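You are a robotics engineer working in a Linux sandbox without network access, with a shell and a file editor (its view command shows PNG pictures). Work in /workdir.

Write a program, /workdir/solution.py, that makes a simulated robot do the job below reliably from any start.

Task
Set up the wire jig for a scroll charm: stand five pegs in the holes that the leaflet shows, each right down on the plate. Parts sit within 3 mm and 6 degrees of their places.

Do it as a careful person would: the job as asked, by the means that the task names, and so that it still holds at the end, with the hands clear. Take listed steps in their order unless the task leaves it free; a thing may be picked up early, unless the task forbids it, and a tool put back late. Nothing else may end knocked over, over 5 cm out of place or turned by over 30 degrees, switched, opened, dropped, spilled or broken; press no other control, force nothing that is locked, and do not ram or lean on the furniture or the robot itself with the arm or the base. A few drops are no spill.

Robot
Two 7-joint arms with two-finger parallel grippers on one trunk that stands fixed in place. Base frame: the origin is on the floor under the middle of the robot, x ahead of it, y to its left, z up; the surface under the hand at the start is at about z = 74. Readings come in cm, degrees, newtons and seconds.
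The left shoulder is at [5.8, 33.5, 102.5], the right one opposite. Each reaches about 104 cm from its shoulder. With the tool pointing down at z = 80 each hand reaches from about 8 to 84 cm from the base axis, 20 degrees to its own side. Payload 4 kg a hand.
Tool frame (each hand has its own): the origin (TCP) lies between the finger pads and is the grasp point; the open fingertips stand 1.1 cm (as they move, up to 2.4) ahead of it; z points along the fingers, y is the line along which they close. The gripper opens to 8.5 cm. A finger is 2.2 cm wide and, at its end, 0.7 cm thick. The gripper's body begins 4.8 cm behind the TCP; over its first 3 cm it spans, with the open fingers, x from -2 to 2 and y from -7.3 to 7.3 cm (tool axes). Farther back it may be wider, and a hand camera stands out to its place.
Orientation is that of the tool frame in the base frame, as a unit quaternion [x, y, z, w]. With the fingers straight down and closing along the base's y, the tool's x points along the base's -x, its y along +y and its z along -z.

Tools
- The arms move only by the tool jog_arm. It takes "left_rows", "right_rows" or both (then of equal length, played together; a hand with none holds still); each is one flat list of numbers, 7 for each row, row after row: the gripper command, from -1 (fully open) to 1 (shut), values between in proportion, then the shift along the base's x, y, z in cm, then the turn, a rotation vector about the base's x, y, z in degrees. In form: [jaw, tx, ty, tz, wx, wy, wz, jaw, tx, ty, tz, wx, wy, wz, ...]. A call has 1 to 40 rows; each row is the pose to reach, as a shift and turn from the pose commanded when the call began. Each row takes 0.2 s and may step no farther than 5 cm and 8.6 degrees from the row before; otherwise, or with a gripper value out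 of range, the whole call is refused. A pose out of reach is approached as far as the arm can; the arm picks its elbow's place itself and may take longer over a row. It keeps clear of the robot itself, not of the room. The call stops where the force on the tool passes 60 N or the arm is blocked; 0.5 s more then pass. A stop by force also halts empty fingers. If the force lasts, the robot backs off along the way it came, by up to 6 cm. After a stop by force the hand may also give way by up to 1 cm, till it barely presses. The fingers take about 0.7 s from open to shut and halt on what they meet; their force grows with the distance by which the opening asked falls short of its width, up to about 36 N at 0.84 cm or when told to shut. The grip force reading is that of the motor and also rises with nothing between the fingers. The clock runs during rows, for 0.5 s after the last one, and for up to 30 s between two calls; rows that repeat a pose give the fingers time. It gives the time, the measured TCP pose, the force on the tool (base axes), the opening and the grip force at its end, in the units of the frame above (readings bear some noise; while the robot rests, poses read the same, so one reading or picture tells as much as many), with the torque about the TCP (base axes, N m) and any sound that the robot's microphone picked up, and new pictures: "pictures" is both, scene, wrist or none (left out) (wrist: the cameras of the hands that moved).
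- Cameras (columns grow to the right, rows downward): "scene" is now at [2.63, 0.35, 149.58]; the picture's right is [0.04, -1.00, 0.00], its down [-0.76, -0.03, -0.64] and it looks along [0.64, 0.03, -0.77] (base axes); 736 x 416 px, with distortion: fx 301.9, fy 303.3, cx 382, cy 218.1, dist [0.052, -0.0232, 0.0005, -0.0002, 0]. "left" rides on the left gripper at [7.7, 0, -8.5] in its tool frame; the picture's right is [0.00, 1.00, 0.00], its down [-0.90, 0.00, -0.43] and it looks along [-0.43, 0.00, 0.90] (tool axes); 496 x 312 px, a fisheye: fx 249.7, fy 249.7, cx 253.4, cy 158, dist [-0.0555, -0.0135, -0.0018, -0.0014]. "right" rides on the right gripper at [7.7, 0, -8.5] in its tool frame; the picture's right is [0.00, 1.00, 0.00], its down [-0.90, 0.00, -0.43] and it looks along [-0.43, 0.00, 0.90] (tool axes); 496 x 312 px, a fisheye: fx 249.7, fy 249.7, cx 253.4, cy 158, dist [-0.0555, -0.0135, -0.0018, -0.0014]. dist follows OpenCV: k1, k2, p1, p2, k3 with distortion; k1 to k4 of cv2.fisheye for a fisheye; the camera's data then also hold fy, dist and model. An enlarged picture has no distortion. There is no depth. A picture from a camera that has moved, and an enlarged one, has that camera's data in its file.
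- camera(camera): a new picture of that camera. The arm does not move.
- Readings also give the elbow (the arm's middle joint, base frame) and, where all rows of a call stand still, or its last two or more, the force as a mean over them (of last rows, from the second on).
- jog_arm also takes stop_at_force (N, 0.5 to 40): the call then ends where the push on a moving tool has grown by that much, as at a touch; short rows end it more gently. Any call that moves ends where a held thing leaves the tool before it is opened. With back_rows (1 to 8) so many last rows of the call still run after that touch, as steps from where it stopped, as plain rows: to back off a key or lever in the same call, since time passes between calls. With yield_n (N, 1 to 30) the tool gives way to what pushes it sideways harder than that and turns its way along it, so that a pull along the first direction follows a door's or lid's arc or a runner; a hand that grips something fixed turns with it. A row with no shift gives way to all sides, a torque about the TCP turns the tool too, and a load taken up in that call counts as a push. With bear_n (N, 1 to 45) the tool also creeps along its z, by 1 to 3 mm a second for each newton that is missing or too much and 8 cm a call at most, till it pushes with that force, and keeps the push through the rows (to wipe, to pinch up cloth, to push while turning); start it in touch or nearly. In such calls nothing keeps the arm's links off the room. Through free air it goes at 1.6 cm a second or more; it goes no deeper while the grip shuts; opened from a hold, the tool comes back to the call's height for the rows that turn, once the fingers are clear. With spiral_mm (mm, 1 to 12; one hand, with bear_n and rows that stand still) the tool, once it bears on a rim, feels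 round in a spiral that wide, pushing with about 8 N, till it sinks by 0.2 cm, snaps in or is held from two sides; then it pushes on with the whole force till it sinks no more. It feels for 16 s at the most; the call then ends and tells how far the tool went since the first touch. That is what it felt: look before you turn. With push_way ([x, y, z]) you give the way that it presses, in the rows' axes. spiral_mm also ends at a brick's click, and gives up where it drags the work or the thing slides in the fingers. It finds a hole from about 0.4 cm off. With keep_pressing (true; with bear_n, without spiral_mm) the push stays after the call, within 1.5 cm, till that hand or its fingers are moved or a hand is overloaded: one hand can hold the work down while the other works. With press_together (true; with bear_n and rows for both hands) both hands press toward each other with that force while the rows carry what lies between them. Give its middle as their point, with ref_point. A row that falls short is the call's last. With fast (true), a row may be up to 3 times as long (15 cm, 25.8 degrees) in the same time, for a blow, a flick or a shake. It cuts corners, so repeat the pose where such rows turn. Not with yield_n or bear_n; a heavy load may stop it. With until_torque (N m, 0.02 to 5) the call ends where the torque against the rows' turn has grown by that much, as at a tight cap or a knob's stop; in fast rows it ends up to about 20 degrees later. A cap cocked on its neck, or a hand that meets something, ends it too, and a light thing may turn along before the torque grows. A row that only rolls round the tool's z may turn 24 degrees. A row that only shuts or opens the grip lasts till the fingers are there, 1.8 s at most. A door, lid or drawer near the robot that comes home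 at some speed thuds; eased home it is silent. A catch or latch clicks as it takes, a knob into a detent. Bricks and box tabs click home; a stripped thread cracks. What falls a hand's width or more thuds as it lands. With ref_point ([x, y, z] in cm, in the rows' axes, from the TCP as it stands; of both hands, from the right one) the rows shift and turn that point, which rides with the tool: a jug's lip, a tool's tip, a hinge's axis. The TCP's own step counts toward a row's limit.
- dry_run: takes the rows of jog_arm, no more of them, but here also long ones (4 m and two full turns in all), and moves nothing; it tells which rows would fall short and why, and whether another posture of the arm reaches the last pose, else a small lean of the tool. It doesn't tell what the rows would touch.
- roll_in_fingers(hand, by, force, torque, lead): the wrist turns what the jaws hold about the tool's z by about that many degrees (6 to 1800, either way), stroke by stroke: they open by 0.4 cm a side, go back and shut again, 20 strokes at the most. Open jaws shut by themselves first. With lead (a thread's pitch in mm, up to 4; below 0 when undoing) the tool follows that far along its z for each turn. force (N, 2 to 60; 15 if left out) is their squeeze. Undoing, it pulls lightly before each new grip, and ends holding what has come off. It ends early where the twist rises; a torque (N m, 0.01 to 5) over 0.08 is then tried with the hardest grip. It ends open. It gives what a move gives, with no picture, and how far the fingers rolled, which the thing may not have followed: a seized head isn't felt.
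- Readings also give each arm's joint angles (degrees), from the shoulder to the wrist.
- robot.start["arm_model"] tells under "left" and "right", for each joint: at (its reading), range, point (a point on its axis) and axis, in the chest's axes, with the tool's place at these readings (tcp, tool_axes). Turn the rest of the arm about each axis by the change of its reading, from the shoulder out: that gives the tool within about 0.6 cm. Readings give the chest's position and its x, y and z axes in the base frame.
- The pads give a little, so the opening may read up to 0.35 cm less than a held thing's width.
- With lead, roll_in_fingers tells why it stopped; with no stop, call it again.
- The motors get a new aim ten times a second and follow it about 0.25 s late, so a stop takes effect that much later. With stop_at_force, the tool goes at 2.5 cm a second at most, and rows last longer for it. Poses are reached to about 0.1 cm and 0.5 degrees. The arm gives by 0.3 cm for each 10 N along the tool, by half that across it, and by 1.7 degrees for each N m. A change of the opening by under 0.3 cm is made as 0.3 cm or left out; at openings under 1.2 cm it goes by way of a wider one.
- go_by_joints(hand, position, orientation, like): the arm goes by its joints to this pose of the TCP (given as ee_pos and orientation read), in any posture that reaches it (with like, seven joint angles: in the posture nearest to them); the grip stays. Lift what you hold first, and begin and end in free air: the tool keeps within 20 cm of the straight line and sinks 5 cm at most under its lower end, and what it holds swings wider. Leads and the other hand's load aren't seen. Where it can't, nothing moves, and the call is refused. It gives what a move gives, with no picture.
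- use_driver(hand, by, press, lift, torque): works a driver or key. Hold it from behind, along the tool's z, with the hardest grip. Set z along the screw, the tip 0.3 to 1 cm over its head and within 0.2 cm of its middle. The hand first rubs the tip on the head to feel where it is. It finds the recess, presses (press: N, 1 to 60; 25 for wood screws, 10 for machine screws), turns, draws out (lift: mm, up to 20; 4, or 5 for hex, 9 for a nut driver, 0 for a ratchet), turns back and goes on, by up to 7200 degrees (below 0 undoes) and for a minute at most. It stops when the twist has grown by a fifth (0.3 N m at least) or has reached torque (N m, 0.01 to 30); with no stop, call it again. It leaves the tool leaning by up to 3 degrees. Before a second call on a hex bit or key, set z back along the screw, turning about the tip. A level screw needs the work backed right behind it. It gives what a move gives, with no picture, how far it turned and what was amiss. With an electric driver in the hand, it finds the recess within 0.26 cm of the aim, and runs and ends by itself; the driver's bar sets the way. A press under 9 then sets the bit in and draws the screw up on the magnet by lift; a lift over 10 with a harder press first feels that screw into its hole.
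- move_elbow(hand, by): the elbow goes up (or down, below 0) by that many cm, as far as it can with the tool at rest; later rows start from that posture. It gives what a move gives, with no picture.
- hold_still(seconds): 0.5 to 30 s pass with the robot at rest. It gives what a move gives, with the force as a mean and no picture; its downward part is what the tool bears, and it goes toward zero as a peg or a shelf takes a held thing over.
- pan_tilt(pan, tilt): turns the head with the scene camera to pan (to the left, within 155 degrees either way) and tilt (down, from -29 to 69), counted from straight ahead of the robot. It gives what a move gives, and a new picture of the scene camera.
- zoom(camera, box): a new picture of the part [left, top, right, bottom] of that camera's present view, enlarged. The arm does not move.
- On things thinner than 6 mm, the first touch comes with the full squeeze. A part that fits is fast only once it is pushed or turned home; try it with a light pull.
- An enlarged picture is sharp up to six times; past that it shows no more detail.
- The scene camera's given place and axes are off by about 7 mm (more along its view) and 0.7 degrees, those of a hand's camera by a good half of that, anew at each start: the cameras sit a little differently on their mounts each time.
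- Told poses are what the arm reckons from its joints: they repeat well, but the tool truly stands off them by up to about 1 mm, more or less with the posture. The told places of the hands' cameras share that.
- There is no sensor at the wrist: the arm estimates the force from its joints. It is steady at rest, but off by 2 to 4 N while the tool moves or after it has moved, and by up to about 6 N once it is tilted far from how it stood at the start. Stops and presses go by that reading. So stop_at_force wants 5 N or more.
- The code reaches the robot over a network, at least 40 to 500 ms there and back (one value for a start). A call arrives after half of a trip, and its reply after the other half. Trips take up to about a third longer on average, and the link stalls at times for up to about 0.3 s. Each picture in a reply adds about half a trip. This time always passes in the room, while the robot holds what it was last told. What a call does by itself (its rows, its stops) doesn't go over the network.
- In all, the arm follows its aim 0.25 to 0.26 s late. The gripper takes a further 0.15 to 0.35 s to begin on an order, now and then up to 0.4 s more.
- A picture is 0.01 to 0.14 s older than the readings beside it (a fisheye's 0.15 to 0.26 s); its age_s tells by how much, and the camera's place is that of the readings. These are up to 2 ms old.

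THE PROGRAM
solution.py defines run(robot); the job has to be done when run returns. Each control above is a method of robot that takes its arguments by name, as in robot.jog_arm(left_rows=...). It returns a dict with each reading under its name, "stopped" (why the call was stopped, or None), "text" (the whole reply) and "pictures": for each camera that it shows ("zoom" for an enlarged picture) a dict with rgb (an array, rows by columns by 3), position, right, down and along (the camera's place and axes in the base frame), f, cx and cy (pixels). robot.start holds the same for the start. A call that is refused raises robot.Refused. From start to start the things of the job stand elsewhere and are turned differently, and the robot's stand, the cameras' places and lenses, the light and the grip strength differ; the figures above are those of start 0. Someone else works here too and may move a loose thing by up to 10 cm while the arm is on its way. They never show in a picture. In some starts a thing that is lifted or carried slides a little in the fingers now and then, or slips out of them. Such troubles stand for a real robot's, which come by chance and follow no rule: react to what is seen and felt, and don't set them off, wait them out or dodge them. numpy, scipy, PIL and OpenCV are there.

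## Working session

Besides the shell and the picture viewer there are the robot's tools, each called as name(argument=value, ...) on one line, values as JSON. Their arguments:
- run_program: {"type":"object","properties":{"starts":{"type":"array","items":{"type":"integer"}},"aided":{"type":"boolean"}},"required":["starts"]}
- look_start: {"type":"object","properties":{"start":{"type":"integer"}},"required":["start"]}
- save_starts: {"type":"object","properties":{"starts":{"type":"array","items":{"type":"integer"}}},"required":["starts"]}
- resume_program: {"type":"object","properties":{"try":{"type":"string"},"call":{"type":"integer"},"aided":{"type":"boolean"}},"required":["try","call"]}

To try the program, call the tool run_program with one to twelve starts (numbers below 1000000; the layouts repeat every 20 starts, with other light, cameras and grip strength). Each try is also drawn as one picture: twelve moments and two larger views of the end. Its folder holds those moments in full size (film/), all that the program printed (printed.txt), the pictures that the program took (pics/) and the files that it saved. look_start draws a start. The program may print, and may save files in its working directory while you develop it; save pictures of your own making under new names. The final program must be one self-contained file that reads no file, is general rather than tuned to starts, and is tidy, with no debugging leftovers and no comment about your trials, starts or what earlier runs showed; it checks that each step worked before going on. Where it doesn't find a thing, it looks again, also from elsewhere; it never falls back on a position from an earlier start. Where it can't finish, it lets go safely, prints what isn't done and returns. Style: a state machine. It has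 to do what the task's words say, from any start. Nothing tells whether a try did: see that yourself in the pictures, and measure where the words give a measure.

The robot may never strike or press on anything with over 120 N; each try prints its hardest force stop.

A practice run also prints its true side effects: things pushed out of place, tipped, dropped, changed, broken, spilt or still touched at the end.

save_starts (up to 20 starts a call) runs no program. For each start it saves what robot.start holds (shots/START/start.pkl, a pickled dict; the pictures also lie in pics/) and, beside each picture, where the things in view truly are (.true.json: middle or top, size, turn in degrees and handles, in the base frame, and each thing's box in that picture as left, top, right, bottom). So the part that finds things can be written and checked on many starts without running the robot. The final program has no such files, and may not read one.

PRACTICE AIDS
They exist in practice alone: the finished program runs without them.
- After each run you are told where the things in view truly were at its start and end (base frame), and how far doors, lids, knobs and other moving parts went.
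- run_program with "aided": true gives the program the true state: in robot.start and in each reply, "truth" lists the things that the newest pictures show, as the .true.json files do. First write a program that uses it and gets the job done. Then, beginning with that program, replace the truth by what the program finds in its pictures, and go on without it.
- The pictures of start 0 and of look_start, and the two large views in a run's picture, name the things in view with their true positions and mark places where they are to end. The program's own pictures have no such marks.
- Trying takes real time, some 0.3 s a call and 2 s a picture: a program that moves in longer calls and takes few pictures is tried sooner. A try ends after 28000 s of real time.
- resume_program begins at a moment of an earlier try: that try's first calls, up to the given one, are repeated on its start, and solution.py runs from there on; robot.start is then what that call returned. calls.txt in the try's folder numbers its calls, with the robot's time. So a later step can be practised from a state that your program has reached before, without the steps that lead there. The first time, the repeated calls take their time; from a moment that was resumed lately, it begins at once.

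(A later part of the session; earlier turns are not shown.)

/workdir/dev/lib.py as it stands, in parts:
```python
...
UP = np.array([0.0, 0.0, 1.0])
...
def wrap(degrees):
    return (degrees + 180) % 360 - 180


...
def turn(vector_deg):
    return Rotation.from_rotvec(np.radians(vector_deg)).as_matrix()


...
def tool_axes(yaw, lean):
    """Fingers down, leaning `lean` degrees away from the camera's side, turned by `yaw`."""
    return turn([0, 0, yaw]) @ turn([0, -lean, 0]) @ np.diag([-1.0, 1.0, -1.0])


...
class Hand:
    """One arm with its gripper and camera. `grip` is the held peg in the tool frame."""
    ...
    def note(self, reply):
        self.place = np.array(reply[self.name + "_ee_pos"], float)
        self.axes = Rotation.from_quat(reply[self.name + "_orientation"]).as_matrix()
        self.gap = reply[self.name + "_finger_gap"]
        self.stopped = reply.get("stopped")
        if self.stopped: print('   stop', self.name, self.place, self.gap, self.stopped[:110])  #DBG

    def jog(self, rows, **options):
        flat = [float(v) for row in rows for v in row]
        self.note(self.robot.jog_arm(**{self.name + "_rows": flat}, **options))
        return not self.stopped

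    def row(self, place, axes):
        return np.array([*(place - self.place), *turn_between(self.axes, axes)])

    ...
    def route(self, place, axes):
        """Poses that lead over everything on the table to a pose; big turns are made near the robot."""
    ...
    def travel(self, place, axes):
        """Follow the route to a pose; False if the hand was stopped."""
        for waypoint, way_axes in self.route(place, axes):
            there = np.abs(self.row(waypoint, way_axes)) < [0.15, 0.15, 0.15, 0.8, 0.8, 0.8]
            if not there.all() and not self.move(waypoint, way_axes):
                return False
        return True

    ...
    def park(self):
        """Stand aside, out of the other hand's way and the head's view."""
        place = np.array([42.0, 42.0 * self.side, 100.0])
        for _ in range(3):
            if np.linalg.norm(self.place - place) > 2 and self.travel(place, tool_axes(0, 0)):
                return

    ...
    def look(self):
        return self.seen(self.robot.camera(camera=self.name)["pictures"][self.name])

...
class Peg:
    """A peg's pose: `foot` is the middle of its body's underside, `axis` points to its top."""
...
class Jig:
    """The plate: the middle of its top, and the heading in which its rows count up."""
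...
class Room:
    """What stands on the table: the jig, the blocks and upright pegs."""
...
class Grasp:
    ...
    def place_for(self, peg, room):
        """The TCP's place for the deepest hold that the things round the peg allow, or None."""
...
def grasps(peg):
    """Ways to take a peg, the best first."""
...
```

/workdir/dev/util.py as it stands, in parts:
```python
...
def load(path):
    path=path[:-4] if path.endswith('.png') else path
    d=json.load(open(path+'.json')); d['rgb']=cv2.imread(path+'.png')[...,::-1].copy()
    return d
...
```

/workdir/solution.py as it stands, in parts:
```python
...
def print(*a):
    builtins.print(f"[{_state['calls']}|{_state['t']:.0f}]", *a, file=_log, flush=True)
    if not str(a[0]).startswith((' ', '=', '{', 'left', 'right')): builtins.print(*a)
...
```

run_program(starts=[1,2,3,4,5,6,7,8], aided=true)

```text
start 1: the program ran to its end; ended at 226 s after 195 calls; force stops 0; side effects: none; picture: runs/011_start1/film.png
truly, at the start (base frame, cm): red jig peg middle [66.8, -34.2, 76.3], turned -75.0 degrees; blue jig peg middle [56.8, 15.1, 76.3], turned -93.0 degrees; green jig peg middle [63.6, -22.6, 76.3], turned -75.0 degrees; yellow jig peg middle [57.1, 21.1, 76.3], turned -93.0 degrees; black jig peg middle [56.5, 9.1, 76.3], turned -93.0 degrees; peg block middle [56.8, 15.1, 74.9], turned -93.0 degrees; purple jig peg middle [65.2, -28.4, 76.3], turned -75.0 degrees; peg block middle [65.2, -28.4, 74.9], turned -75.0 degrees
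truly, at the end (base frame, cm): red jig peg middle [67.8, 2.2, 76.9], turned -74.0 degrees; blue jig peg middle [70.0, -2.2, 76.9], turned -93.0 degrees; green jig peg middle [72.2, 2.2, 76.9], turned -75.0 degrees; yellow jig peg middle [65.6, -4.4, 76.9], turned -93.0 degrees; black jig peg middle [74.4, -2.2, 76.9], turned -93.0 degrees; purple jig peg middle [65.2, -28.4, 76.3], turned -75.0 degrees; peg block middle [65.2, -28.4, 74.9], turned -75.0 degrees; peg block middle [56.8, 15.1, 74.9], turned -93.0 degrees
All five pegs stand in their holes.

start 2: the program ran to its end; ended at 252 s after 237 calls; force stops 0; side effects: none; picture: runs/011_start2/film.png
truly, at the start (base frame, cm): red jig peg middle [72.9, -27.4, 76.3], turned -84.0 degrees; blue jig peg middle [61.5, 22.4, 76.3], turned -92.0 degrees; green jig peg middle [71.6, -15.4, 76.3], turned -84.0 degrees; yellow jig peg middle [61.7, 28.4, 76.3], turned -92.0 degrees; black jig peg middle [61.3, 16.4, 76.3], turned -92.0 degrees; peg block middle [61.5, 22.4, 74.9], turned -92.0 degrees; purple jig peg middle [72.3, -21.4, 76.3], turned -84.0 degrees; peg block middle [72.3, -21.4, 74.9], turned -84.0 degrees
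truly, at the end (base frame, cm): red jig peg middle [67.8, 2.2, 76.9], turned -83.0 degrees; blue jig peg middle [70.0, -2.2, 76.9], turned -92.0 degrees; green jig peg middle [72.2, 2.2, 76.9], turned -83.0 degrees; yellow jig peg middle [65.6, -4.4, 76.9], turned -92.0 degrees; black jig peg middle [74.4, -2.2, 76.9], turned -114.0 degrees; peg block middle [61.5, 22.6, 74.9], turned -92.0 degrees; purple jig peg middle [72.3, -21.4, 76.3], turned -84.0 degrees; peg block middle [72.3, -21.4, 74.9], turned -84.0 degrees
All five pegs stand in their holes.

start 3: the program ran to its end; ended at 263 s after 245 calls; force stops 0; side effects: none; picture: runs/011_start3/film.png
truly, at the start (base frame, cm): red jig peg middle [58.6, -26.2, 76.3], turned -81.0 degrees; blue jig peg middle [66.5, 21.8, 76.3], turned -124.0 degrees; green jig peg middle [56.7, -14.4, 76.3], turned -81.0 degrees; yellow jig peg middle [69.9, 26.8, 76.3], turned -124.0 degrees; black jig peg middle [63.2, 16.8, 76.3], turned -124.0 degrees; purple jig peg middle [57.6, -20.3, 76.3], turned -81.0 degrees; peg block middle [57.6, -20.3, 74.9], turned -81.0 degrees; peg block middle [66.5, 21.8, 74.9], turned -124.0 degrees
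truly, at the end (base frame, cm): red jig peg middle [67.8, 2.1, 76.9], turned -81.0 degrees; blue jig peg middle [70.0, -2.2, 76.9], turned -124.0 degrees; green jig peg middle [72.2, 2.2, 76.9], turned -81.0 degrees; yellow jig peg middle [65.6, -4.4, 76.9], turned -116.0 degrees; black jig peg middle [74.4, -2.2, 76.9], turned -124.0 degrees; purple jig peg middle [57.6, -20.3, 76.3], turned -81.0 degrees; peg block middle [57.6, -20.3, 74.9], turned -81.0 degrees; peg block middle [66.5, 22.0, 74.9], turned -124.0 degrees
All five pegs stand in their holes.

start 4: the program ran to its end; ended at 225 s after 178 calls; force stops 0; side effects: none; picture: runs/011_start4/film.png
truly, at the start (base frame, cm): red jig peg middle [56.0, -26.4, 76.3], turned -107.0 degrees; blue jig peg middle [58.2, 26.4, 76.3], turned -116.0 degrees; green jig peg middle [59.5, -14.9, 76.3], turned -107.0 degrees; yellow jig peg middle [60.8, 31.8, 76.3], turned -116.0 degrees; black jig peg middle [55.5, 21.0, 76.3], turned -116.0 degrees; purple jig peg middle [57.7, -20.6, 76.3], turned -107.0 degrees; peg block middle [57.7, -20.6, 74.9], turned -107.0 degrees; peg block middle [58.2, 26.4, 74.9], turned -116.0 degrees
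truly, at the end (base frame, cm): red jig peg middle [67.8, 2.2, 76.9], turned -107.0 degrees; blue jig peg middle [70.0, -2.2, 76.9], turned -116.0 degrees; green jig peg middle [72.2, 2.2, 76.9], turned -107.0 degrees; yellow jig peg middle [65.6, -4.4, 76.9], turned -116.0 degrees; black jig peg middle [74.4, -2.2, 76.9], turned -116.0 degrees; peg block middle [58.2, 26.4, 74.9], turned -116.0 degrees; purple jig peg middle [57.7, -20.6, 76.3], turned -107.0 degrees; peg block middle [57.7, -20.6, 74.9], turned -107.0 degrees
All five pegs stand in their holes.

start 5: the program ran to its end; ended at 316 s after 225 calls; force stops 0; side effects: none; picture: runs/011_start5/film.png
truly, at the start (base frame, cm): red jig peg middle [72.3, -32.3, 76.3], turned -53.0 degrees; blue jig peg middle [58.4, 19.1, 76.3], turned -96.0 degrees; green jig peg middle [65.1, -22.7, 76.3], turned -53.0 degrees; yellow jig peg middle [59.1, 25.1, 76.3], turned -96.0 degrees; black jig peg middle [57.7, 13.2, 76.3], turned -96.0 degrees; purple jig peg middle [68.7, -27.5, 76.3], turned -53.0 degrees; peg block middle [68.7, -27.5, 74.9], turned -53.0 degrees; peg block middle [58.4, 19.1, 74.9], turned -96.0 degrees
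truly, at the end (base frame, cm): red jig peg middle [67.8, 2.2, 76.9], turned -49.0 degrees; blue jig peg middle [70.0, -2.3, 76.9], turned -102.0 degrees; green jig peg middle [72.2, 2.2, 76.9], turned -53.0 degrees; yellow jig peg middle [65.6, -4.4, 76.9], turned -99.0 degrees; black jig peg middle [74.4, -2.2, 76.9], turned -99.0 degrees; peg block middle [58.4, 19.3, 74.9], turned -96.0 degrees; purple jig peg middle [68.7, -27.6, 76.3], turned -53.0 degrees; peg block middle [68.7, -27.7, 74.9], turned -53.0 degrees
All five pegs stand in their holes.

start 6: the program ran to its end; ended at 352 s after 188 calls; force stops 0; side effects: none; picture: runs/011_start6/film.png
truly, at the start (base frame, cm): red jig peg middle [70.0, -27.2, 76.3], turned -100.0 degrees; blue jig peg middle [60.2, 25.5, 76.3], turned -82.0 degrees; green jig peg middle [72.0, -15.4, 76.3], turned -100.0 degrees; yellow jig peg middle [59.4, 31.4, 76.3], turned -82.0 degrees; black jig peg middle [61.0, 19.5, 76.3], turned -82.0 degrees; peg block middle [60.2, 25.5, 74.9], turned -82.0 degrees; purple jig peg middle [71.0, -21.3, 76.3], turned -100.0 degrees; peg block middle [71.0, -21.3, 74.9], turned -100.0 degrees
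truly, at the end (base frame, cm): red jig peg middle [67.8, 2.2, 76.9], turned -99.0 degrees; blue jig peg middle [70.0, -2.2, 76.9], turned -82.0 degrees; green jig peg middle [72.2, 2.2, 76.9], turned -100.0 degrees; yellow jig peg middle [65.6, -4.4, 76.9], turned -82.0 degrees; black jig peg middle [69.4, 5.8, 77.1], turned -161.0 degrees; peg block middle [60.2, 25.5, 74.9], turned -82.0 degrees; purple jig peg middle [71.0, -21.3, 76.3], turned -100.0 degrees; peg block middle [71.0, -21.3, 74.9], turned -100.0 degrees
The black peg lies where neither hand can take it.
The black peg lies where neither hand can take it.
Not done: pegs not standing in the jig: black

start 7: the program ran to its end; ended at 451 s after 308 calls; force stops 0; side effects: none; picture: runs/011_start7/film.png
truly, at the start (base frame, cm): red jig peg middle [64.5, -28.9, 76.3], turned -53.0 degrees; blue jig peg middle [66.5, 26.3, 76.3], turned -109.0 degrees; green jig peg middle [57.3, -19.3, 76.3], turned -53.0 degrees; yellow jig peg middle [68.5, 32.0, 76.3], turned -109.0 degrees; black jig peg middle [64.6, 20.6, 76.3], turned -109.0 degrees; purple jig peg middle [60.9, -24.1, 76.3], turned -53.0 degrees; peg block middle [60.9, -24.1, 74.9], turned -53.0 degrees; peg block middle [66.5, 26.3, 74.9], turned -109.0 degrees
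truly, at the end (base frame, cm): red jig peg middle [67.8, 2.2, 76.9], turned -54.0 degrees; blue jig peg middle [70.0, -2.2, 76.9], turned -154.0 degrees; green jig peg middle [72.2, 2.2, 76.9], turned -53.0 degrees; yellow jig peg middle [65.6, -4.4, 76.9], turned -158.0 degrees; black jig peg middle [74.4, -2.2, 76.9], turned 11.0 degrees; purple jig peg middle [60.9, -24.1, 76.3], turned -53.0 degrees; peg block middle [60.9, -24.1, 74.9], turned -53.0 degrees; peg block middle [66.5, 26.3, 74.9], turned -109.0 degrees
All five pegs stand in their holes.

start 8: the program ran to its end; ended at 236 s after 207 calls; force stops 0; side effects: none; picture: runs/011_start8/film.png
truly, at the start (base frame, cm): red jig peg middle [71.3, -30.9, 76.3], turned -87.0 degrees; blue jig peg middle [66.2, 28.2, 76.3], turned -120.0 degrees; green jig peg middle [70.5, -18.9, 76.3], turned -87.0 degrees; yellow jig peg middle [69.2, 33.4, 76.3], turned -120.0 degrees; black jig peg middle [63.2, 23.0, 76.3], turned -120.0 degrees; peg block middle [66.2, 28.2, 74.9], turned -120.0 degrees; purple jig peg middle [70.9, -24.9, 76.3], turned -87.0 degrees; peg block middle [70.9, -24.9, 74.9], turned -87.0 degrees
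truly, at the end (base frame, cm): red jig peg middle [67.8, 2.2, 76.9], turned -87.0 degrees; blue jig peg middle [70.0, -2.2, 76.9], turned -120.0 degrees; green jig peg middle [72.2, 2.2, 76.9], turned -86.0 degrees; yellow jig peg middle [65.6, -4.4, 76.9], turned -120.0 degrees; black jig peg middle [74.4, -2.2, 76.9], turned -121.0 degrees; peg block middle [66.1, 27.8, 74.9], turned -120.0 degrees; purple jig peg middle [70.9, -25.0, 76.3], turned -87.0 degrees; peg block middle [70.9, -25.1, 74.9], turned -87.0 degrees
All five pegs stand in their holes.
```

```bash
cd /workdir; cat > dev/ev.sh <<'E'
for d in "$@"; do echo "--- $d"; grep -E 'LOST|BACK|TRUTH|SOUND|lay down|stop |==.* [2-9]|Not done|neither|not to be|direct False|Trace|Error' /workdir/runs/$d/log.txt | grep -v 'as much as was asked\|the force on the tool changed' | cut -c1-170; done
E
bash dev/ev.sh 011_start{1,2,3,4,5,6,7,8}
```

```text
--- 011_start1
--- 011_start2
--- 011_start3
--- 011_start4
--- 011_start5
[47|74]    stop left [69.25 -2.21 81.02] 0.0 stopped in row 5 (left hand): the held thing left the tool; the commanded pose is now the measured one
[48|74]    LOST [70.01 -2.2  77.97]
[49|76] == blue 2
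--- 011_start6
[111|201]    stop left [71.81  1.16 83.31] 0.0 stopped in row 10 (left hand): the held thing left the tool; the commanded pose is now the measured one
[111|201]    LOST [72.23  1.15 80.45]
[112|202] == black 2
[117|215] The black peg lies where neither hand can take it.
[117|215] == black 6
[122|229] The black peg lies where neither hand can take it.
[188|352] Not done: pegs not standing in the jig: black
--- 011_start7
[142|177]    lay down [54.57  7.22 76.23] (np.float64(140.43438430020697), np.float64(-59.99999999999999))
[151|200] == black 2
[181|257]    stop left [56.07 17.94 83.38] 0.0 stopped in row 5 (left hand): the held thing left the tool; the commanded pose is now the measured one
[181|257]    LOST [55.51 16.96 80.46]
[182|259] == black 3
--- 011_start8
```

```bash
cd /workdir; awk -F'[][|]' '$2>=112 && $2<=230' runs/011_start7/log.txt | grep -v 'offset\|seated' | cut -c1-190 | head -60; echo; awk -F'[][|]' '$2>=108 && $2<=120' runs/011_start6/log.txt | cut -c1-190
```

```text
[114|167]    #20 held black [64.69 20.67 80.38] tilt 0 hd -111 s 0.72 f 0.76 | hand [0.72 0.04 2.89] lean 25.0 gap 1.28 | err [0.09 0.07 0.23] tilt 0
[142|177]    lay down [54.57  7.22 76.23] (np.float64(140.43438430020697), np.float64(-59.99999999999999))
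[151|200] == black 2
[157|214]    blocks [[61.1, -24.1], [66.4, 26.3]] spots [[55.0, 5.2], [67.1, -7.1]]
[160|219]    #21 seen black [56.78  4.84 74.82] tilt 90 hd 143 s 0.54 f 0.82 | err [0.01 0.01 0.12] tilt 90
[161|219]    grasp left yaw 143 lean -60 direct True endwise False [54.69  6.4  76.3 ]
[168|238]    #22 near black [56.59  4.92 74.78] tilt 90 hd 144 s 0.44 f 0.78 | err [-0.18  0.09  0.08] tilt 90
[170|241]    #23 between black [56.63  4.91 74.73] tilt 90 hd 143 s 0.53 f 0.75 | hand [-0.05  0.02  3.11] lean 30.2 gap 2.88 | err [-0.13  0.08  0.03] tilt 90
[174|248]    #24 held black [56.65  4.88 81.69] tilt 90 hd 143 s 0.67 f 0.70 | hand [-0.07  0.03  3.13] lean 29.9 gap 1.28 | err [-0.11  0.05  0.09] tilt 90
[178|248]    set yaw -75 lean 30 room 0.07 clear 0.35
[181|257]    stop left [56.07 17.94 83.38] 0.0 stopped in row 5 (left hand): the held thing left the tool; the commanded pose is now the measured one
[181|257]    LOST [55.51 16.96 80.46]
[182|259] == black 3
[184|263]    blocks [[61.1, -24.1], [66.4, 26.3]] spots [[55.1, 17.2], [67.2, -7.2]]
[187|267]    #25 seen black [56.66 18.44 74.84] tilt 90 hd -115 s 0.54 f 0.91 | err [0.07 0.03 0.14] tilt 90
[189|267]    grasp right yaw -115 lean -60 direct True endwise False [55.56 16.07 76.29]
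[197|290]    #26 near black [56.67 18.54 74.67] tilt 90 hd -115 s 0.55 f 0.86 | err [ 0.08  0.13 -0.03] tilt 90
[199|294]    #27 between black [56.64 18.53 74.69] tilt 90 hd -115 s 0.51 f 0.74 | hand [-0.06 -0.04  3.2 ] lean 29.6 gap 2.88 | err [ 0.05  0.13 -0.01] tilt 90
[203|300]    #28 held black [56.68 18.52 81.59] tilt 90 hd -114 s 0.68 f 0.70 | hand [-0.05 -0.01  3.23] lean 30.0 gap 1.28 | err [-0.    0.11 -0.01] tilt 90
[204|300]    set yaw 0 lean 30 room 0.16 clear 0.35
[210|316]    multi-start: score 0.56 moved [0.24 0.05 0.01]
[210|316]    #29 held black [74.71 -2.16 80.57] tilt 2 hd 174 s 0.57 f 0.62 | hand [-0.22  0.01  3.32] lean 27.8 gap 1.28 | err [ 0.1  -0.05 -0.08] tilt 2
[214|321]    #30 held black [74.4  -2.04 77.64] tilt 2 hd -176 s 0.54 f 0.65 | hand [-0.24  0.03  3.33] lean 27.7 gap 1.28 | err [ 0.09  0.06 -0.11] tilt 2
[217|323]    #31 held black [74.43 -2.15 77.65] tilt 2 hd -177 s 0.55 f 0.63 | hand [-0.24  0.03  3.34] lean 27.7 gap 1.28 | err [ 0.12  0.05 -0.1 ] tilt 2
[219|328]    multi-start: score 0.30 moved [-0.05 -0.02  0.03]
[219|328]    #32 held black [74.42 -2.16 76.43] tilt 3 hd 173 s 0.30 f 0.50 | hand [-0.21  0.01  3.29] lean 27.6 gap 1.28 | err [ 0.    0.05 -0.02] tilt 2
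[219|328]    INSERT [-0.06  0.01  0.11]
[224|336] == yellow 1
[226|342]    blocks [[61.1, -24.1], [66.4, 26.3]] spots [[69.0, 32.4], [86.6, 21.9]]
[229|346]    #33 seen yellow [68.36 32.01 76.19] tilt 1 hd -6 s 0.55 f 0.96 | err [-0.13  0.01  0.34] tilt 0
[230|346]    grasp left yaw 0 lean 25 direct True endwise False [67.81 32.01 79.15]

[109|196]    multi-start: score 0.70 moved [-0.09 -0.04  0.02]
[109|196]    #21 held black [61.04 19.47 80.41] tilt 0 hd 136 s 0.70 f 0.74 | hand [ 0.81 -0.04  2.77] lean 24.8 gap 1.27 | err [ 0.04 -0.02  0.06] tilt 0
[110|196]    set yaw 0 lean 25 room 0.24 clear 0.35
[111|201]    stop left [71.81  1.16 83.31] 0.0 stopped in row 10 (left hand): the held thing left the tool; the commanded pose is now the measured one
[111|201]    LOST [72.23  1.15 80.45]
[112|202] == black 2
[114|208]    blocks [[71.0, -21.3], [60.1, 25.4]] spots [[70.4, 5.3]]
[117|215]    #22 seen black [69.21  6.14 77.25] tilt 92 hd -69 s 0.50 f 0.83 | err [-0.03 -0.08  0.13] tilt 90
[117|215] The black peg lies where neither hand can take it.
[117|215] == black 6
[119|223]    blocks [[71.0, -21.3], [60.1, 25.4]] spots [[70.4, 5.3]]
```

```bash
cd /workdir; for s in 2 3 5 8; do echo "-- $s"; grep -E 'multi-start|INSERT|==' runs/011_start$s/log.txt | awk '{ if ($0 ~ /multi/) { if (($(NF-2)+0>0.08)||($(NF-1)+0>0.08)||($(NF-1)+0<-0.08)||($NF+0>0.08)||($NF+0<-0.08)) print } else print }' | cut -c1-100 | tr '\n' ';' | sed 's/  */ /g'; echo; done
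```

```text
-- 2
[30|43] == blue 1;[44|58] multi-start: score 0.50 moved [-0. 0.12 0.03];[55|69] INSERT [ 0.03 -0.01 0.03];[59|75] == red 1;[94|110] INSERT [0.05 0.02 0.06];[99|116] == black 1;[114|136] multi-start: score 0.64 moved [-0.08 0.11 0.04];[140|153] INSERT [0.07 0.02 0.02];[145|160] == yellow 1;[160|179] multi-start: score 0.52 moved [-0.04 0.12 -0.02];[186|197] INSERT [ 0.06 -0.02 0.04];[191|204] == green 1;[232|240] INSERT [0.04 0.01 0.04];
-- 3
[29|44] == blue 1;[43|59] multi-start: score 0.49 moved [-0.09 0.15 -0.01];[57|72] INSERT [0.01 0.01 0.05];[62|79] == red 1;[97|112] INSERT [-0. -0. 0.05];[102|119] == black 1;[117|139] multi-start: score 0.63 moved [-0.09 0.15 -0.04];[137|154] INSERT [0.03 0.01 0.01];[142|161] == yellow 1;[157|182] multi-start: score 0.50 moved [-0.06 0.16 -0.04];[180|197] INSERT [-0.06 -0.06 1.03];[205|211] INSERT [-0.04 -0.01 0.1 ];[210|218] == green 1;[239|250] INSERT [0.01 0. 0.05];
-- 5
[29|50] == blue 1;[49|76] == blue 2;[64|101] multi-start: score 0.49 moved [-0.01 -0.13 -0.03];[87|120] INSERT [ 0.04 -0.01 0.07];[92|128] == red 1;[107|150] multi-start: score 0.60 moved [-0. -0.14 -0.03];[127|171] INSERT [0. 0.02 0.06];[131|176] == black 1;[157|213] INSERT [ 0.03 -0.03 0.02];[162|220] == yellow 1;[180|247] multi-start: score 0.19 moved [-0.2 -0.01 0.1 ];[188|257] INSERT [ 0.07 -0.01 0.08];[193|264] == green 1;[208|288] multi-start: score 0.52 moved [-0.04 -0.15 -0.01];[219|302] INSERT [0.02 0.02 0.05];
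-- 8
[31|43] == blue 1;[56|68] INSERT [0.06 0.03 0.03];[61|75] == red 1;[93|107] INSERT [ 0.03 -0.02 0.03];[98|113] == black 1;[113|133] multi-start: score 0.64 moved [ 0.04 -0.14 0.05];[119|138] multi-start: score 0.55 moved [-0.13 -0.01 0.15];[122|140] multi-start: score 0.61 moved [ 0.12 0. -0.15];[127|145] INSERT [ 0.05 -0.01 0.09];[132|152] == yellow 1;[147|170] multi-start: score 0.55 moved [-0.04 -0.2 0.01];[158|182] INSERT [ 0.02 -0.03 0.05];[163|189] == green 1;[201|224] INSERT [0.04 0.04 0.03];
```

```bash
cd /workdir/dev; sed -n 112,120p ../runs/011_start7/calls.txt | cut -c1-200; cat > x5.py <<'E'
def run(robot):
    r = robot.camera(camera='left')
    class R: pass
    h = Hand.__new__(Hand); h.robot=robot; h.name='left'; h.side=1; h.jaw=1.0; h.grip=True; h.note(robot.start)
    print(robot.start['left_joint angles'], robot.start['left_elbow'], h.place)
    for lean in (25, 30, 35):
        axes = tool_axes(0, lean); place = np.array([73.8,-2.2,79.4])
        rows = [float(v) for pose in h.route(place, axes) for v in (h.jaw, *h.row(*pose))]
        print(lean, robot.dry_run(left_rows=rows)['text'][:600])
E
cat lib.py x5.py > ../solution.py
cat > t12.py <<'E'
from lib import *
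np.set_printoptions(precision=2,suppress=True)
jig=Jig([70,0,76.4],0)
room=Room(jig,[],[Peg('red',[67.8,2.2,76.4]),Peg('blue',[70,-2.2,76.4])])
peg=Peg('black',[69.21,6.14,77.25],turn([0,0,-69])@turn([0,92,0])@UP)
for g in grasps(peg): print(round(wrap(g.yaw)),round(g.lean),g.direct,g.endwise,g.place_for(peg,room))
E
python3 t12.py | grep -v None; python3 t12.py | wc -l
```

```text
112 165.3 s jog_arm
113 167.0 s jog_arm
114 167.3 s zoom
115 167.8 s dry_run
116 168.2 s dry_run
117 168.5 s dry_run
118 168.9 s dry_run
119 169.2 s dry_run
120 169.6 s dry_run
25
```

resume_program(try="011_start7", call=114, aided=true)

```text
start 7: the program ran to its end; ended at 169 s after 4 calls; force stops 0; side effects: jig peg black is still touched; picture: runs/012_start7/film.png
truly, at the start (base frame, cm): red jig peg middle [64.5, -28.9, 76.3], turned -53.0 degrees; blue jig peg middle [66.5, 26.3, 76.3], turned -109.0 degrees; green jig peg middle [57.3, -19.3, 76.3], turned -53.0 degrees; yellow jig peg middle [68.5, 32.0, 76.3], turned -109.0 degrees; black jig peg middle [64.6, 20.6, 76.3], turned -109.0 degrees; purple jig peg middle [60.9, -24.1, 76.3], turned -53.0 degrees; peg block middle [60.9, -24.1, 74.9], turned -53.0 degrees; peg block middle [66.5, 26.3, 74.9], turned -109.0 degrees
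truly, at the end (base frame, cm): red jig peg middle [67.8, 2.2, 76.9], turned -54.0 degrees; blue jig peg middle [70.0, -2.2, 76.9], turned -154.0 degrees; green jig peg middle [57.3, -19.3, 76.3], turned -53.0 degrees; yellow jig peg middle [68.5, 32.0, 76.3], turned -109.0 degrees; black jig peg middle [64.6, 20.6, 80.6], turned -108.0 degrees; peg block middle [66.5, 26.3, 74.9], turned -109.0 degrees; leaflet middle [90.1, 13.0, 87.3], turned -91.0 degrees; purple jig peg middle [60.9, -24.1, 76.3], turned -53.0 degrees; peg block middle [60.9, -24.1, 74.9], turned -53.0 degrees
[152.4, -71.2, 97.3, 102.6, 97.9, 72.6, 101.3] [41.7, 50.2, 116.72] [64.1  20.62 83.28]
25 left hand would fall short: row 2, 3 (row 2: joint 1 at its end (1 is at the shoulder); short by 8.4 cm and 0.0 degrees; another posture of the arm reaches the last pose)
30 left hand would fall short: row 2, 3 (row 2: joint 1 at its end (1 is at the shoulder); short by 7.8 cm and 2.0 degrees; another posture of the arm reaches the last pose)
35 left hand would fall short: row 2, 3 (row 2: joint 1 at its end (1 is at the shoulder); short by 7.4 cm and 3.0 degrees; another posture of the arm reaches the last pose)
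```

```bash
cd /workdir/dev; python3 - <<'E'
import pickle
for s in range(20):
    d=pickle.load(open(f'/workdir/shots/{s}/start.pkl','rb'))
    print(s,[round(v) for v in d['left_joint angles']],[round(v) for v in d['right_joint angles']],[round(v) for v in d['left_ee_pos']],[round(v) for v in d['right_ee_pos']], d['chest position'])
d=pickle.load(open(f'/workdir/shots/0/start.pkl','rb'))
for k,v in d['arm_model'].items():
    print(k, str(v)[:1100])
E
```

```text
0 [-25, 32, -66, 80, 30, 86, 140] [-21, 31, -55, 88, 26, 75, 142] [49, 23, 105] [50, -22, 100] [0.01, -0.0, 102.5]
1 [1, 22, -40, 82, 14, 81, 139] [-8, 18, -45, 85, 13, 82, 144] [44, 12, 106] [43, -16, 107] [-0.01, 0.01, 102.48]
2 [-11, 29, -44, 81, 20, 78, 146] [-11, 16, -46, 85, 12, 83, 145] [51, 20, 102] [42, -18, 108] [0.01, -0.0, 102.5]
3 [-13, 26, -40, 87, 18, 73, 150] [-10, 31, -47, 79, 23, 79, 143] [50, 22, 100] [51, -18, 102] [-0.01, 0.0, 102.47]
4 [-8, 20, -25, 89, 9, 73, 161] [-13, 32, -50, 81, 25, 78, 142] [48, 25, 102] [51, -19, 101] [0.02, 0.0, 102.47]
5 [9, 17, -24, 83, 7, 81, 147] [-25, 32, -61, 88, 29, 77, 141] [44, 14, 107] [49, -23, 101] [0.0, 0.01, 102.49]
6 [-17, 20, -36, 88, 12, 76, 160] [-11, 17, -46, 88, 13, 80, 144] [48, 26, 104] [42, -18, 107] [-0.01, -0.01, 102.48]
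7 [139, -49, 84, 94, 49, 92, 124] [4, 33, -34, 72, 18, 80, 143] [47, 26, 101] [53, -13, 102] [-0.02, -0.01, 102.48]
8 [-19, 24, -47, 80, 17, 83, 152] [10, 23, -31, 82, 12, 78, 139] [49, 24, 107] [45, -10, 104] [0.0, -0.01, 102.47]
9 [-18, 22, -42, 84, 15, 79, 155] [1, 34, -39, 74, 21, 80, 141] [48, 25, 105] [53, -13, 101] [-0.0, -0.01, 102.48]
10 [-2, 20, -21, 80, 7, 81, 160] [-3, 19, -40, 87, 12, 78, 143] [49, 23, 106] [43, -15, 105] [0.0, 0.01, 102.49]
11 [-3, 12, -29, 89, 6, 81, 153] [-12, 16, -46, 85, 12, 84, 146] [42, 19, 108] [42, -18, 109] [-0.0, 0.01, 102.5]
12 [-44, 28, -74, 89, 27, 84, 148] [-11, 18, -46, 87, 13, 81, 144] [45, 30, 106] [43, -17, 107] [0.0, 0.01, 102.47]
13 [-13, 24, -38, 84, 15, 78, 154] [-7, 33, -45, 82, 24, 74, 141] [49, 23, 104] [52, -17, 99] [0.01, 0.01, 102.48]
14 [-6, 29, -39, 81, 18, 76, 146] [-8, 18, -45, 85, 13, 82, 144] [51, 19, 101] [43, -17, 107] [-0.01, 0.0, 102.47]
15 [134, -47, 75, 88, 46, 102, 127] [2, 32, -36, 72, 18, 81, 143] [46, 29, 108] [53, -14, 103] [0.02, 0.01, 102.46]
16 [-16, 21, -37, 88, 13, 76, 158] [-10, 33, -48, 82, 24, 76, 141] [48, 26, 104] [51, -18, 100] [0.01, -0.0, 102.49]
17 [-13, 29, -45, 86, 21, 73, 146] [-2, 20, -41, 84, 13, 81, 141] [50, 21, 100] [44, -14, 106] [0.04, 0.01, 102.48]
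18 [-9, 26, -36, 84, 15, 76, 152] [-22, 33, -59, 87, 29, 76, 140] [50, 21, 102] [50, -22, 100] [0.0, -0.01, 102.47]
19 [38, 36, 62, 85, -32, 78, -154] [6, 22, -35, 82, 13, 80, 139] [54, 31, 98] [45, -11, 105] [0.0, 0.0, 102.49]
left {'at': [-24.93, 32.51, -66.19, 80.26, 29.54, 85.84, 140.21], 'range': [[-175.0, 175.0], [-126.0, 126.0], [-175.0, 175.0], [2.0, 145.0], [-175.0, 175.0], [-117.0, 117.0], [-175.0, 175.0]], 'point': [[6.0, 33.0, -12.84], [5.77, 33.49, 0.0], [15.76, 38.83, 17.74], [25.67, 43.16, 35.8], [41.32, 29.42, 34.63], [49.43, 22.65, 33.87], [49.44, 22.62, 17.13]], 'axis': [[0.0, 0.0, -1.0], [-0.4216, 0.9068, 0.0], [0.4873, 0.2266, 0.8433], [0.5295, 0.6913, -0.4917], [0.7668, -0.6379, -0.0712], [0.6396, 0.7687, 0.0002], [0.0011, -0.0007, -1.0]], 'slides': [False, False, False, False, False, False, False], 'tcp': [49.45, 22.61, 2.92], 'tool_axes': [[-1.0, -0.0005, -0.0011], [-0.0005, 1.0, -0.0007], [0.0011, -0.0007, -1.0]]}
right {'at': [-21.03, 31.36, -55.42, 87.92, 26.41, 74.64, 142.5], 'range': [[-175.0, 175.0], [-126.0, 126.0], [-175.0, 175.0], [2.0, 145.0], [-175.0, 175.0], [-117.0, 117.0], [-175.0, 175.0]], 'point': [[6.0, -33.0, -12.84], [5.81, -33.5, 0.0], [15.8, -38.03, 17.96], [25.73, -41.46, 36.2], [41.39, -28.71, 30.97], [49.48, -22.48, 28.17], [49.48, -22.46, 11.42]], 'axis': [[0.0, 0.0, 1.0], [0.3588, 0.9334, 0.0], [-0.4858, 0.1867, -0.8539], [-0.4526, 0.782, 0.4285], [-0.7649, -0.5874, 0.2642], [-0.6092, 0.793, -0.0006], [-0.0009, 0.0001, 1.0]], 'slides': [False, False, False, False, False, False, False], 'tcp': [49.5, -22.46, -2.78], 'tool_axes': [[-1.0, -0.0006, -0.0009], [-0.0006, 1.0, 0.0], [0.0009, -0.0001, -1.0]]}
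```

```bash
cd /workdir; awk -F'[][|]' '$2>=205 && $2<=232' runs/011_start2/log.txt | grep -E 'offset|held' | cut -c1-150 | sed 's/tilt.*| hand/hand/'; echo;  awk -F'[][|]' '$2>=160 && $2<=206' runs/011_start3/log.txt | grep -E 'offset|INSERT|stop' | cut -c1-120; for s in 1 2 3 4 5 6 7 8; do grep -E '\] (left|right)' runs/011_start$s/log.txt | cut -d']' -f2- | tr '\n' ' '; echo; done
```

```text
[206|224]    #49 held green [ 71.52 -15.2   80.28] hand [0.91 0.07 2.92] lean 24.8 gap 1.99 | err [-0.08  0.1  -0.27] til
[209|227]    #50 held green [72.13  2.34 80.28] hand [0.92 0.07 2.91] lean 24.7 gap 1.99 | err [-0.08  0.15 -0.27] tilt 
[209|227]    offset [0. 0. 0.] miss [-0.02  0.06 -2.73]
[212|228]    #51 held green [72.16  2.4  77.52] hand [0.91 0.07 2.92] lean 24.8 gap 1.99 | err [-0.04  0.1  -0.23] tilt 
[212|228]    offset [-0.01 -0.03 -0.05] miss [-0.07 -0.03 -0.02]
[215|230]    #52 held green [72.05  2.37 77.53] hand [0.91 0.07 2.92] lean 24.8 gap 1.99 | err [-0.06  0.07 -0.22] tilt 
[215|230]    offset [-0.01 -0.07 -0.03] miss [ 0.05 -0.05 -0.01]
[218|231]    #53 held green [72.16  2.29 77.5 ] hand [0.91 0.07 2.92] lean 24.7 gap 1.99 | err [-0.04  0.09 -0.25] tilt 
[218|231]    offset [-0.02 -0.05 -0.06] miss [-0.08  0.06 -0.01]
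[221|232]    #54 held green [72.07  2.39 77.53] hand [0.91 0.07 2.92] lean 24.8 gap 1.99 | err [-0.04  0.1  -0.22] tilt 
[221|232]    offset [ 0.01 -0.06 -0.03] miss [ 0.05 -0.06 -0.01]
[224|234]    #55 held green [72.07  2.29 77.53] hand [0.92 0.07 2.92] lean 24.8 gap 1.99 | err [-0.03  0.09 -0.22] tilt 
[224|234]    offset [-0.   -0.05 -0.02] miss [ 0.03  0.06 -0.  ]
[227|235]    #56 held green [72.15  2.39 77.51] hand [0.92 0.07 2.92] lean 24.8 gap 1.97 | err [-0.06  0.09 -0.24] tilt 
[227|235]    offset [-0.01 -0.08 -0.05] miss [-0.05 -0.07 -0.  ]
[230|236]    #57 held green [72.06  2.29 77.52] hand [0.92 0.07 2.92] lean 24.8 gap 1.97 | err [-0.04  0.1  -0.23] tilt 
[232|240]    #58 held green [72.14  2.33 76.19] hand [0.91 0.07 2.92] lean 24.8 gap 1.97 | err [-0.06  0.14 -0.26] tilt 

[160|186]    offset [0. 0. 0.] miss [ 0.01 -0.03 -2.75]
[163|188]    offset [ 0.14  0.04 -0.04] miss [ 0.14  0.04 -0.05]
[166|189]    offset [ 0.07  0.02 -0.03] miss [-0.06 -0.07  0.07]
[169|190]    offset [ 0.11  0.05 -0.04] miss [-0.02  0.06 -0.05]
[172|192]    offset [ 0.11  0.05 -0.07] miss [ 0.04  0.03 -0.04]
[175|193]    offset [0.08 0.04 0.01] miss [ 0.01 -0.09  0.02]
[178|194]    offset [ 0.12  0.06 -0.05] miss [ 0.05  0.04 -0.01]
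[179|197]    stop left [64.91 -4.5  80.13] 1.6 stopped in row 8 (left hand): the force on the tool changed by as much as
[180|197]    INSERT [-0.06 -0.06  1.03]
[182|198]    offset [0. 0. 0.] miss [-0.07 -0.01 -0.46]
[185|199]    offset [ 0.15  0.09 -0.06] miss [ 0.08  0.1  -0.04]
[188|200]    offset [ 0.09  0.03 -0.03] miss [-0.07 -0.04  0.01]
[191|202]    offset [ 0.11  0.03 -0.02] miss [ 0.08 -0.03 -0.01]
[194|203]    offset [ 0.1   0.06 -0.01] miss [-0.06  0.07  0.02]
[197|205]    offset [ 0.11  0.03 -0.04] miss [ 0.06 -0.05 -0.02]
[200|206]    offset [ 0.12  0.06 -0.04] miss [-0.03  0.08  0.01]
[205|211]    INSERT [-0.04 -0.01  0.1 ]
 left 4 [-0.05 -0.05 -0.8  -0.12  0.31 -0.13] [70.04  0.03 76.39] -0.17 0.45  right 4 [ 0.43  0.05 -0.77 -0.37 -0.24  0.14] [70.01  0.09 76.3 ] -0.04 0.60 
 left 4 [-0.03  0.03  0.37 -0.15 -0.01 -0.06] [70.18  0.17 76.77] 0.03 0.65  right 4 [ 0.02 -0.21 -0.04 -0.33  0.43 -0.18] [69.92  0.17 76.19] 0.25 0.64 
 left 4 [ 0.06 -0.04 -0.06  0.08 -0.31  0.17] [69.92 -0.02 76.29] -0.67 0.52  right 4 [ 0.11 -0.02  0.93  0.14 -0.2   0.06] [69.98 -0.05 76.3 ] -0.22 0.59 
 left 4 [ 0.44 -0.04  0.12  0.1  -0.18 -0.19] [70.   -0.01 76.32] -0.38 0.31  right 4 [ 0.12 -0.19  0.01  0.17  0.07 -0.01] [70.16 -0.03 76.23] 0.00 0.23 
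 left 4 [-0.29 -0.25  0.7   0.17 -0.15 -0.16] [69.96 -0.01 76.27] 0.05 0.23  right 4 [-0.16  0.08  0.4   0.1   0.19 -0.06] [69.98 -0.12 76.19] 0.56 0.72 
 left 4 [-0.35  0.13 -0.43 -0.21  0.18  0.21] [70.01 -0.08 76.5 ] 0.04 0.33  right 4 [-0.27  0.23  0.39  0.2   0.   -0.01] [69.94 -0.01 76.36] 0.16 0.19 
 left 4 [-0.51  0.21  0.7   0.01 -0.28 -0.09] [70.04 -0.   76.57] 0.05 0.28  right 4 [-0.31  0.03 -0.31 -0.03  0.04  0.  ] [70.06  0.06 76.3 ] 0.37 0.15 
 left 4 [-0.3   0.45  0.53 -0.18 -0.18 -0.15] [70.02 -0.22 76.59] -0.38 0.55  right 4 [-0.1  -0.17 -0.69 -0.51  0.59  0.1 ] [70.13 -0.12 76.53] 0.37 0.57 
```

```bash
cd /workdir/dev; cat > x6.py <<'E'
def run(robot):
    np.set_printoptions(precision=3, suppress=True)
    h = Hand(robot, 'left'); r = Hand(robot, 'right'); r.park()
    h.travel(np.array([66,-2,84.]), tool_axes(0,25)); h.look()
    for axis, seq in ((0, [0.05,0.05,0.05,-0.05,0.05,-0.05,-0.02,0.02,-0.02,0.1,-0.1,0,0]), (1, [0.05,0.05,0.05,-0.05,0.05,-0.05,-0.02,0.02,-0.02,0.1,-0.1]),(2,[-0.3,-0.3,-0.3,-0.3,1.2,-1.2])):
        out=[]
        for d in seq:
            p = h.place.copy()
            h.jog([[-1, *(d*np.eye(3)[axis]), 0,0,0]]*2); rd = h.place.copy(); h.look()
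            out.append(f'{d}:{np.round(h.place-p,2).tolist()}')
        print(axis, ' '.join(out))
E
cat lib.py x6.py > ../solution.py
```

```text
(no output)
```

run_program(starts=[2], aided=true)

```text
start 2: the program ran to its end; ended at 40 s after 63 calls; force stops 0; side effects: none; picture: runs/013_start2/film.png
truly, at the start (base frame, cm): red jig peg middle [72.9, -27.4, 76.3], turned -84.0 degrees; blue jig peg middle [61.5, 22.4, 76.3], turned -92.0 degrees; green jig peg middle [71.6, -15.4, 76.3], turned -84.0 degrees; yellow jig peg middle [61.7, 28.4, 76.3], turned -92.0 degrees; black jig peg middle [61.3, 16.4, 76.3], turned -92.0 degrees; peg block middle [61.5, 22.4, 74.9], turned -92.0 degrees; purple jig peg middle [72.3, -21.4, 76.3], turned -84.0 degrees; peg block middle [72.3, -21.4, 74.9], turned -84.0 degrees
truly, at the end (base frame, cm): red jig peg middle [72.9, -27.4, 76.3], turned -84.0 degrees; blue jig peg middle [61.5, 22.4, 76.3], turned -92.0 degrees; green jig peg middle [71.6, -15.4, 76.3], turned -84.0 degrees; yellow jig peg middle [61.7, 28.4, 76.3], turned -92.0 degrees; black jig peg middle [61.3, 16.4, 76.3], turned -92.0 degrees; purple jig peg middle [72.3, -21.4, 76.3], turned -84.0 degrees; peg block middle [72.3, -21.4, 74.9], turned -84.0 degrees; peg block middle [61.5, 22.4, 74.9], turned -92.0 degrees; leaflet middle [96.2, -3.8, 87.3], turned -72.0 degrees
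0 0.05:[-0.01, 0.02, 0.01] 0.05:[0.11, 0.0, 0.01] 0.05:[0.0, 0.0, 0.01] -0.05:[-0.0, -0.0, -0.01] 0.05:[0.0, 0.0, 0.0] -0.05:[0.0, 0.0, 0.0] -0.02:[0.0, 0.0, 0.01] 0.02:[0.0, 0.0, -0.01] -0.02:[0.0, 0.0, 0.01] 0.1:[0.0, 0.0, 0.0] -0.1:[-0.0, -0.0, -0.0] 0:[0.0, 0.0, -0.01] 0:[0.0, 0.0, 0.0]
1 0.05:[-0.0, -0.0, -0.0] 0.05:[0.01, 0.1, 0.01] 0.05:[-0.01, -0.0, -0.01] -0.05:[-0.0, 0.0, -0.0] 0.05:[0.0, -0.0, -0.0] -0.05:[0.0, 0.0, 0.0] -0.02:[-0.0, 0.0, 0.0] 0.02:[0.01, 0.0, 0.0] -0.02:[0.0, 0.0, 0.0] 0.1:[-0.11, 0.13, 0.01] -0.1:[0.0, -0.13, 0.0]
2 -0.3:[0.03, -0.0, -0.34] -0.3:[0.02, -0.01, -0.29] -0.3:[-0.02, -0.0, -0.28] -0.3:[0.01, -0.02, -0.3] 1.2:[0.01, -0.01, 1.19] -1.2:[-0.05, 0.01, -1.18]
```

```bash
cd /workdir/dev; cat > x7.py <<'E'
def run(robot):
    np.set_printoptions(precision=1, suppress=True)
    for name in ('left','right'):
        h = Hand(robot, name); h.park()
        r = robot.hold_still(seconds=0.5)
        print(name, 'parked', r[name+'_joint angles'], r[name+'_elbow'])
        if name == 'left':
          for pos in ([42,42,100],[45,30,108],[35,33,115]):
            try:
                r = robot.go_by_joints(hand=name, position=pos, orientation=[0,1,0,0], like=[-45,25,-50,95,20,70,160])
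                print(pos, r[name+'_joint angles'], r[name+'_elbow'], r['t'], r['stopped']); break
            except robot.Refused as e: print(pos, 'refused', e)
E
cat lib.py x7.py > ../solution.py
```

```text
(no output)
```

run_program(starts=[2,7,15,19], aided=true)

```text
start 2: the program ran to its end; ended at 10 s after 5 calls; force stops 0; side effects: none; picture: runs/014_start2/film.png
truly, at the start (base frame, cm): red jig peg middle [72.9, -27.4, 76.3], turned -84.0 degrees; blue jig peg middle [61.5, 22.4, 76.3], turned -92.0 degrees; green jig peg middle [71.6, -15.4, 76.3], turned -84.0 degrees; yellow jig peg middle [61.7, 28.4, 76.3], turned -92.0 degrees; black jig peg middle [61.3, 16.4, 76.3], turned -92.0 degrees; peg block middle [61.5, 22.4, 74.9], turned -92.0 degrees; purple jig peg middle [72.3, -21.4, 76.3], turned -84.0 degrees; peg block middle [72.3, -21.4, 74.9], turned -84.0 degrees
truly, at the end (base frame, cm): red jig peg middle [72.9, -27.4, 76.3], turned -84.0 degrees; blue jig peg middle [61.5, 22.4, 76.3], turned -92.0 degrees; green jig peg middle [71.6, -15.4, 76.3], turned -84.0 degrees; yellow jig peg middle [61.7, 28.4, 76.3], turned -92.0 degrees; black jig peg middle [61.3, 16.4, 76.3], turned -92.0 degrees; peg block middle [61.5, 22.4, 74.9], turned -92.0 degrees; purple jig peg middle [72.3, -21.4, 76.3], turned -84.0 degrees; peg block middle [72.3, -21.4, 74.9], turned -84.0 degrees
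left parked [-57.1, 19.8, -56.7, 101.1, 17.7, 68.7, 175.3] [12.81, 45.02, 142.2]
[42, 42, 100] [-62.7, 24.5, -67.7, 101.0, 23.9, 70.8, 168.7] [12.9, 48.41, 141.01] 5.3 None
right parked [-57.1, 19.8, -56.7, 101.2, 17.7, 68.5, 175.4] [12.8, -45.0, 142.29]

start 7: the program ran to its end; ended at 18 s after 5 calls; force stops 0; side effects: none; picture: runs/014_start7/film.png
truly, at the start (base frame, cm): red jig peg middle [64.5, -28.9, 76.3], turned -53.0 degrees; blue jig peg middle [66.5, 26.3, 76.3], turned -109.0 degrees; green jig peg middle [57.3, -19.3, 76.3], turned -53.0 degrees; yellow jig peg middle [68.5, 32.0, 76.3], turned -109.0 degrees; black jig peg middle [64.6, 20.6, 76.3], turned -109.0 degrees; purple jig peg middle [60.9, -24.1, 76.3], turned -53.0 degrees; peg block middle [60.9, -24.1, 74.9], turned -53.0 degrees; peg block middle [66.5, 26.3, 74.9], turned -109.0 degrees
truly, at the end (base frame, cm): red jig peg middle [64.5, -28.9, 76.3], turned -53.0 degrees; blue jig peg middle [66.5, 26.3, 76.3], turned -109.0 degrees; green jig peg middle [57.3, -19.3, 76.3], turned -53.0 degrees; yellow jig peg middle [68.5, 32.0, 76.3], turned -109.0 degrees; black jig peg middle [64.6, 20.6, 76.3], turned -109.0 degrees; purple jig peg middle [60.9, -24.1, 76.3], turned -53.0 degrees; peg block middle [60.9, -24.1, 74.9], turned -53.0 degrees; peg block middle [66.5, 26.3, 74.9], turned -109.0 degrees
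left parked [112.0, -53.9, 73.1, 104.1, 50.9, 94.8, 136.6] [19.5, 63.8, 127.8]
[42, 42, 100] [-62.6, 24.3, -67.2, 101.0, 23.6, 70.8, 168.8] [12.91, 48.29, 141.12] 12.7 None
right parked [-57.0, 19.8, -56.5, 101.1, 17.7, 68.6, 175.4] [12.8, -45.0, 142.3]

start 15: the program ran to its end; ended at 17 s after 5 calls; force stops 0; side effects: none; picture: runs/014_start15/film.png
truly, at the start (base frame, cm): red jig peg middle [67.0, -27.6, 76.3], turned -82.0 degrees; blue jig peg middle [67.2, 28.7, 76.3], turned -78.0 degrees; green jig peg middle [65.3, -15.7, 76.3], turned -82.0 degrees; yellow jig peg middle [65.9, 34.5, 76.3], turned -78.0 degrees; black jig peg middle [68.4, 22.8, 76.3], turned -78.0 degrees; purple jig peg middle [66.1, -21.6, 76.3], turned -82.0 degrees; peg block middle [66.1, -21.6, 74.9], turned -82.0 degrees; peg block middle [67.2, 28.7, 74.9], turned -78.0 degrees
truly, at the end (base frame, cm): red jig peg middle [67.0, -27.6, 76.3], turned -82.0 degrees; blue jig peg middle [67.2, 28.7, 76.3], turned -78.0 degrees; green jig peg middle [65.3, -15.7, 76.3], turned -82.0 degrees; yellow jig peg middle [65.9, 34.5, 76.3], turned -78.0 degrees; black jig peg middle [68.4, 22.8, 76.3], turned -78.0 degrees; peg block middle [67.2, 28.7, 74.9], turned -78.0 degrees; purple jig peg middle [66.1, -21.6, 76.3], turned -82.0 degrees; peg block middle [66.1, -21.6, 74.9], turned -82.0 degrees
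left parked [113.3, -56.9, 70.2, 104.1, 52.8, 98.1, 134.1] [20.7, 64.69, 126.0]
[42, 42, 100] [-62.1, 24.2, -67.1, 101.0, 23.9, 70.8, 168.4] [13.01, 48.21, 141.1] 11.9 None
right parked [-57.1, 19.8, -56.7, 101.1, 17.6, 68.6, 175.3] [12.8, -44.98, 142.3]

start 19: the program ran to its end; ended at 25 s after 5 calls; force stops 0; side effects: none; picture: runs/014_start19/film.png
truly, at the start (base frame, cm): red jig peg middle [59.8, -22.3, 76.3], turned -84.0 degrees; blue jig peg middle [62.0, 20.4, 76.3], turned -127.0 degrees; green jig peg middle [58.7, -10.4, 76.3], turned -84.0 degrees; yellow jig peg middle [65.6, 25.1, 76.3], turned -127.0 degrees; black jig peg middle [58.4, 15.6, 76.3], turned -127.0 degrees; peg block middle [62.0, 20.4, 74.9], turned -127.0 degrees; purple jig peg middle [59.2, -16.4, 76.3], turned -84.0 degrees; peg block middle [59.2, -16.4, 74.9], turned -84.0 degrees
truly, at the end (base frame, cm): red jig peg middle [59.8, -22.3, 76.3], turned -84.0 degrees; blue jig peg middle [62.0, 20.4, 76.3], turned -127.0 degrees; green jig peg middle [58.7, -10.4, 76.3], turned -84.0 degrees; yellow jig peg middle [65.6, 25.1, 76.3], turned -127.0 degrees; black jig peg middle [58.4, 15.6, 76.3], turned -127.0 degrees; purple jig peg middle [59.2, -16.4, 76.3], turned -84.0 degrees; peg block middle [62.0, 20.4, 74.9], turned -127.0 degrees; peg block middle [59.2, -16.4, 74.9], turned -84.0 degrees
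left parked [38.5, 19.9, 70.2, 104.1, -19.9, 70.0, -142.4] [18.19, 24.48, 141.92]
[42, 42, 100] [-62.8, 24.5, -67.8, 101.0, 24.0, 71.0, 168.8] [12.91, 48.51, 141.0] 19.9 None
right parked [-57.1, 19.8, -56.7, 101.2, 17.7, 68.6, 175.4] [12.79, -44.99, 142.21]
```

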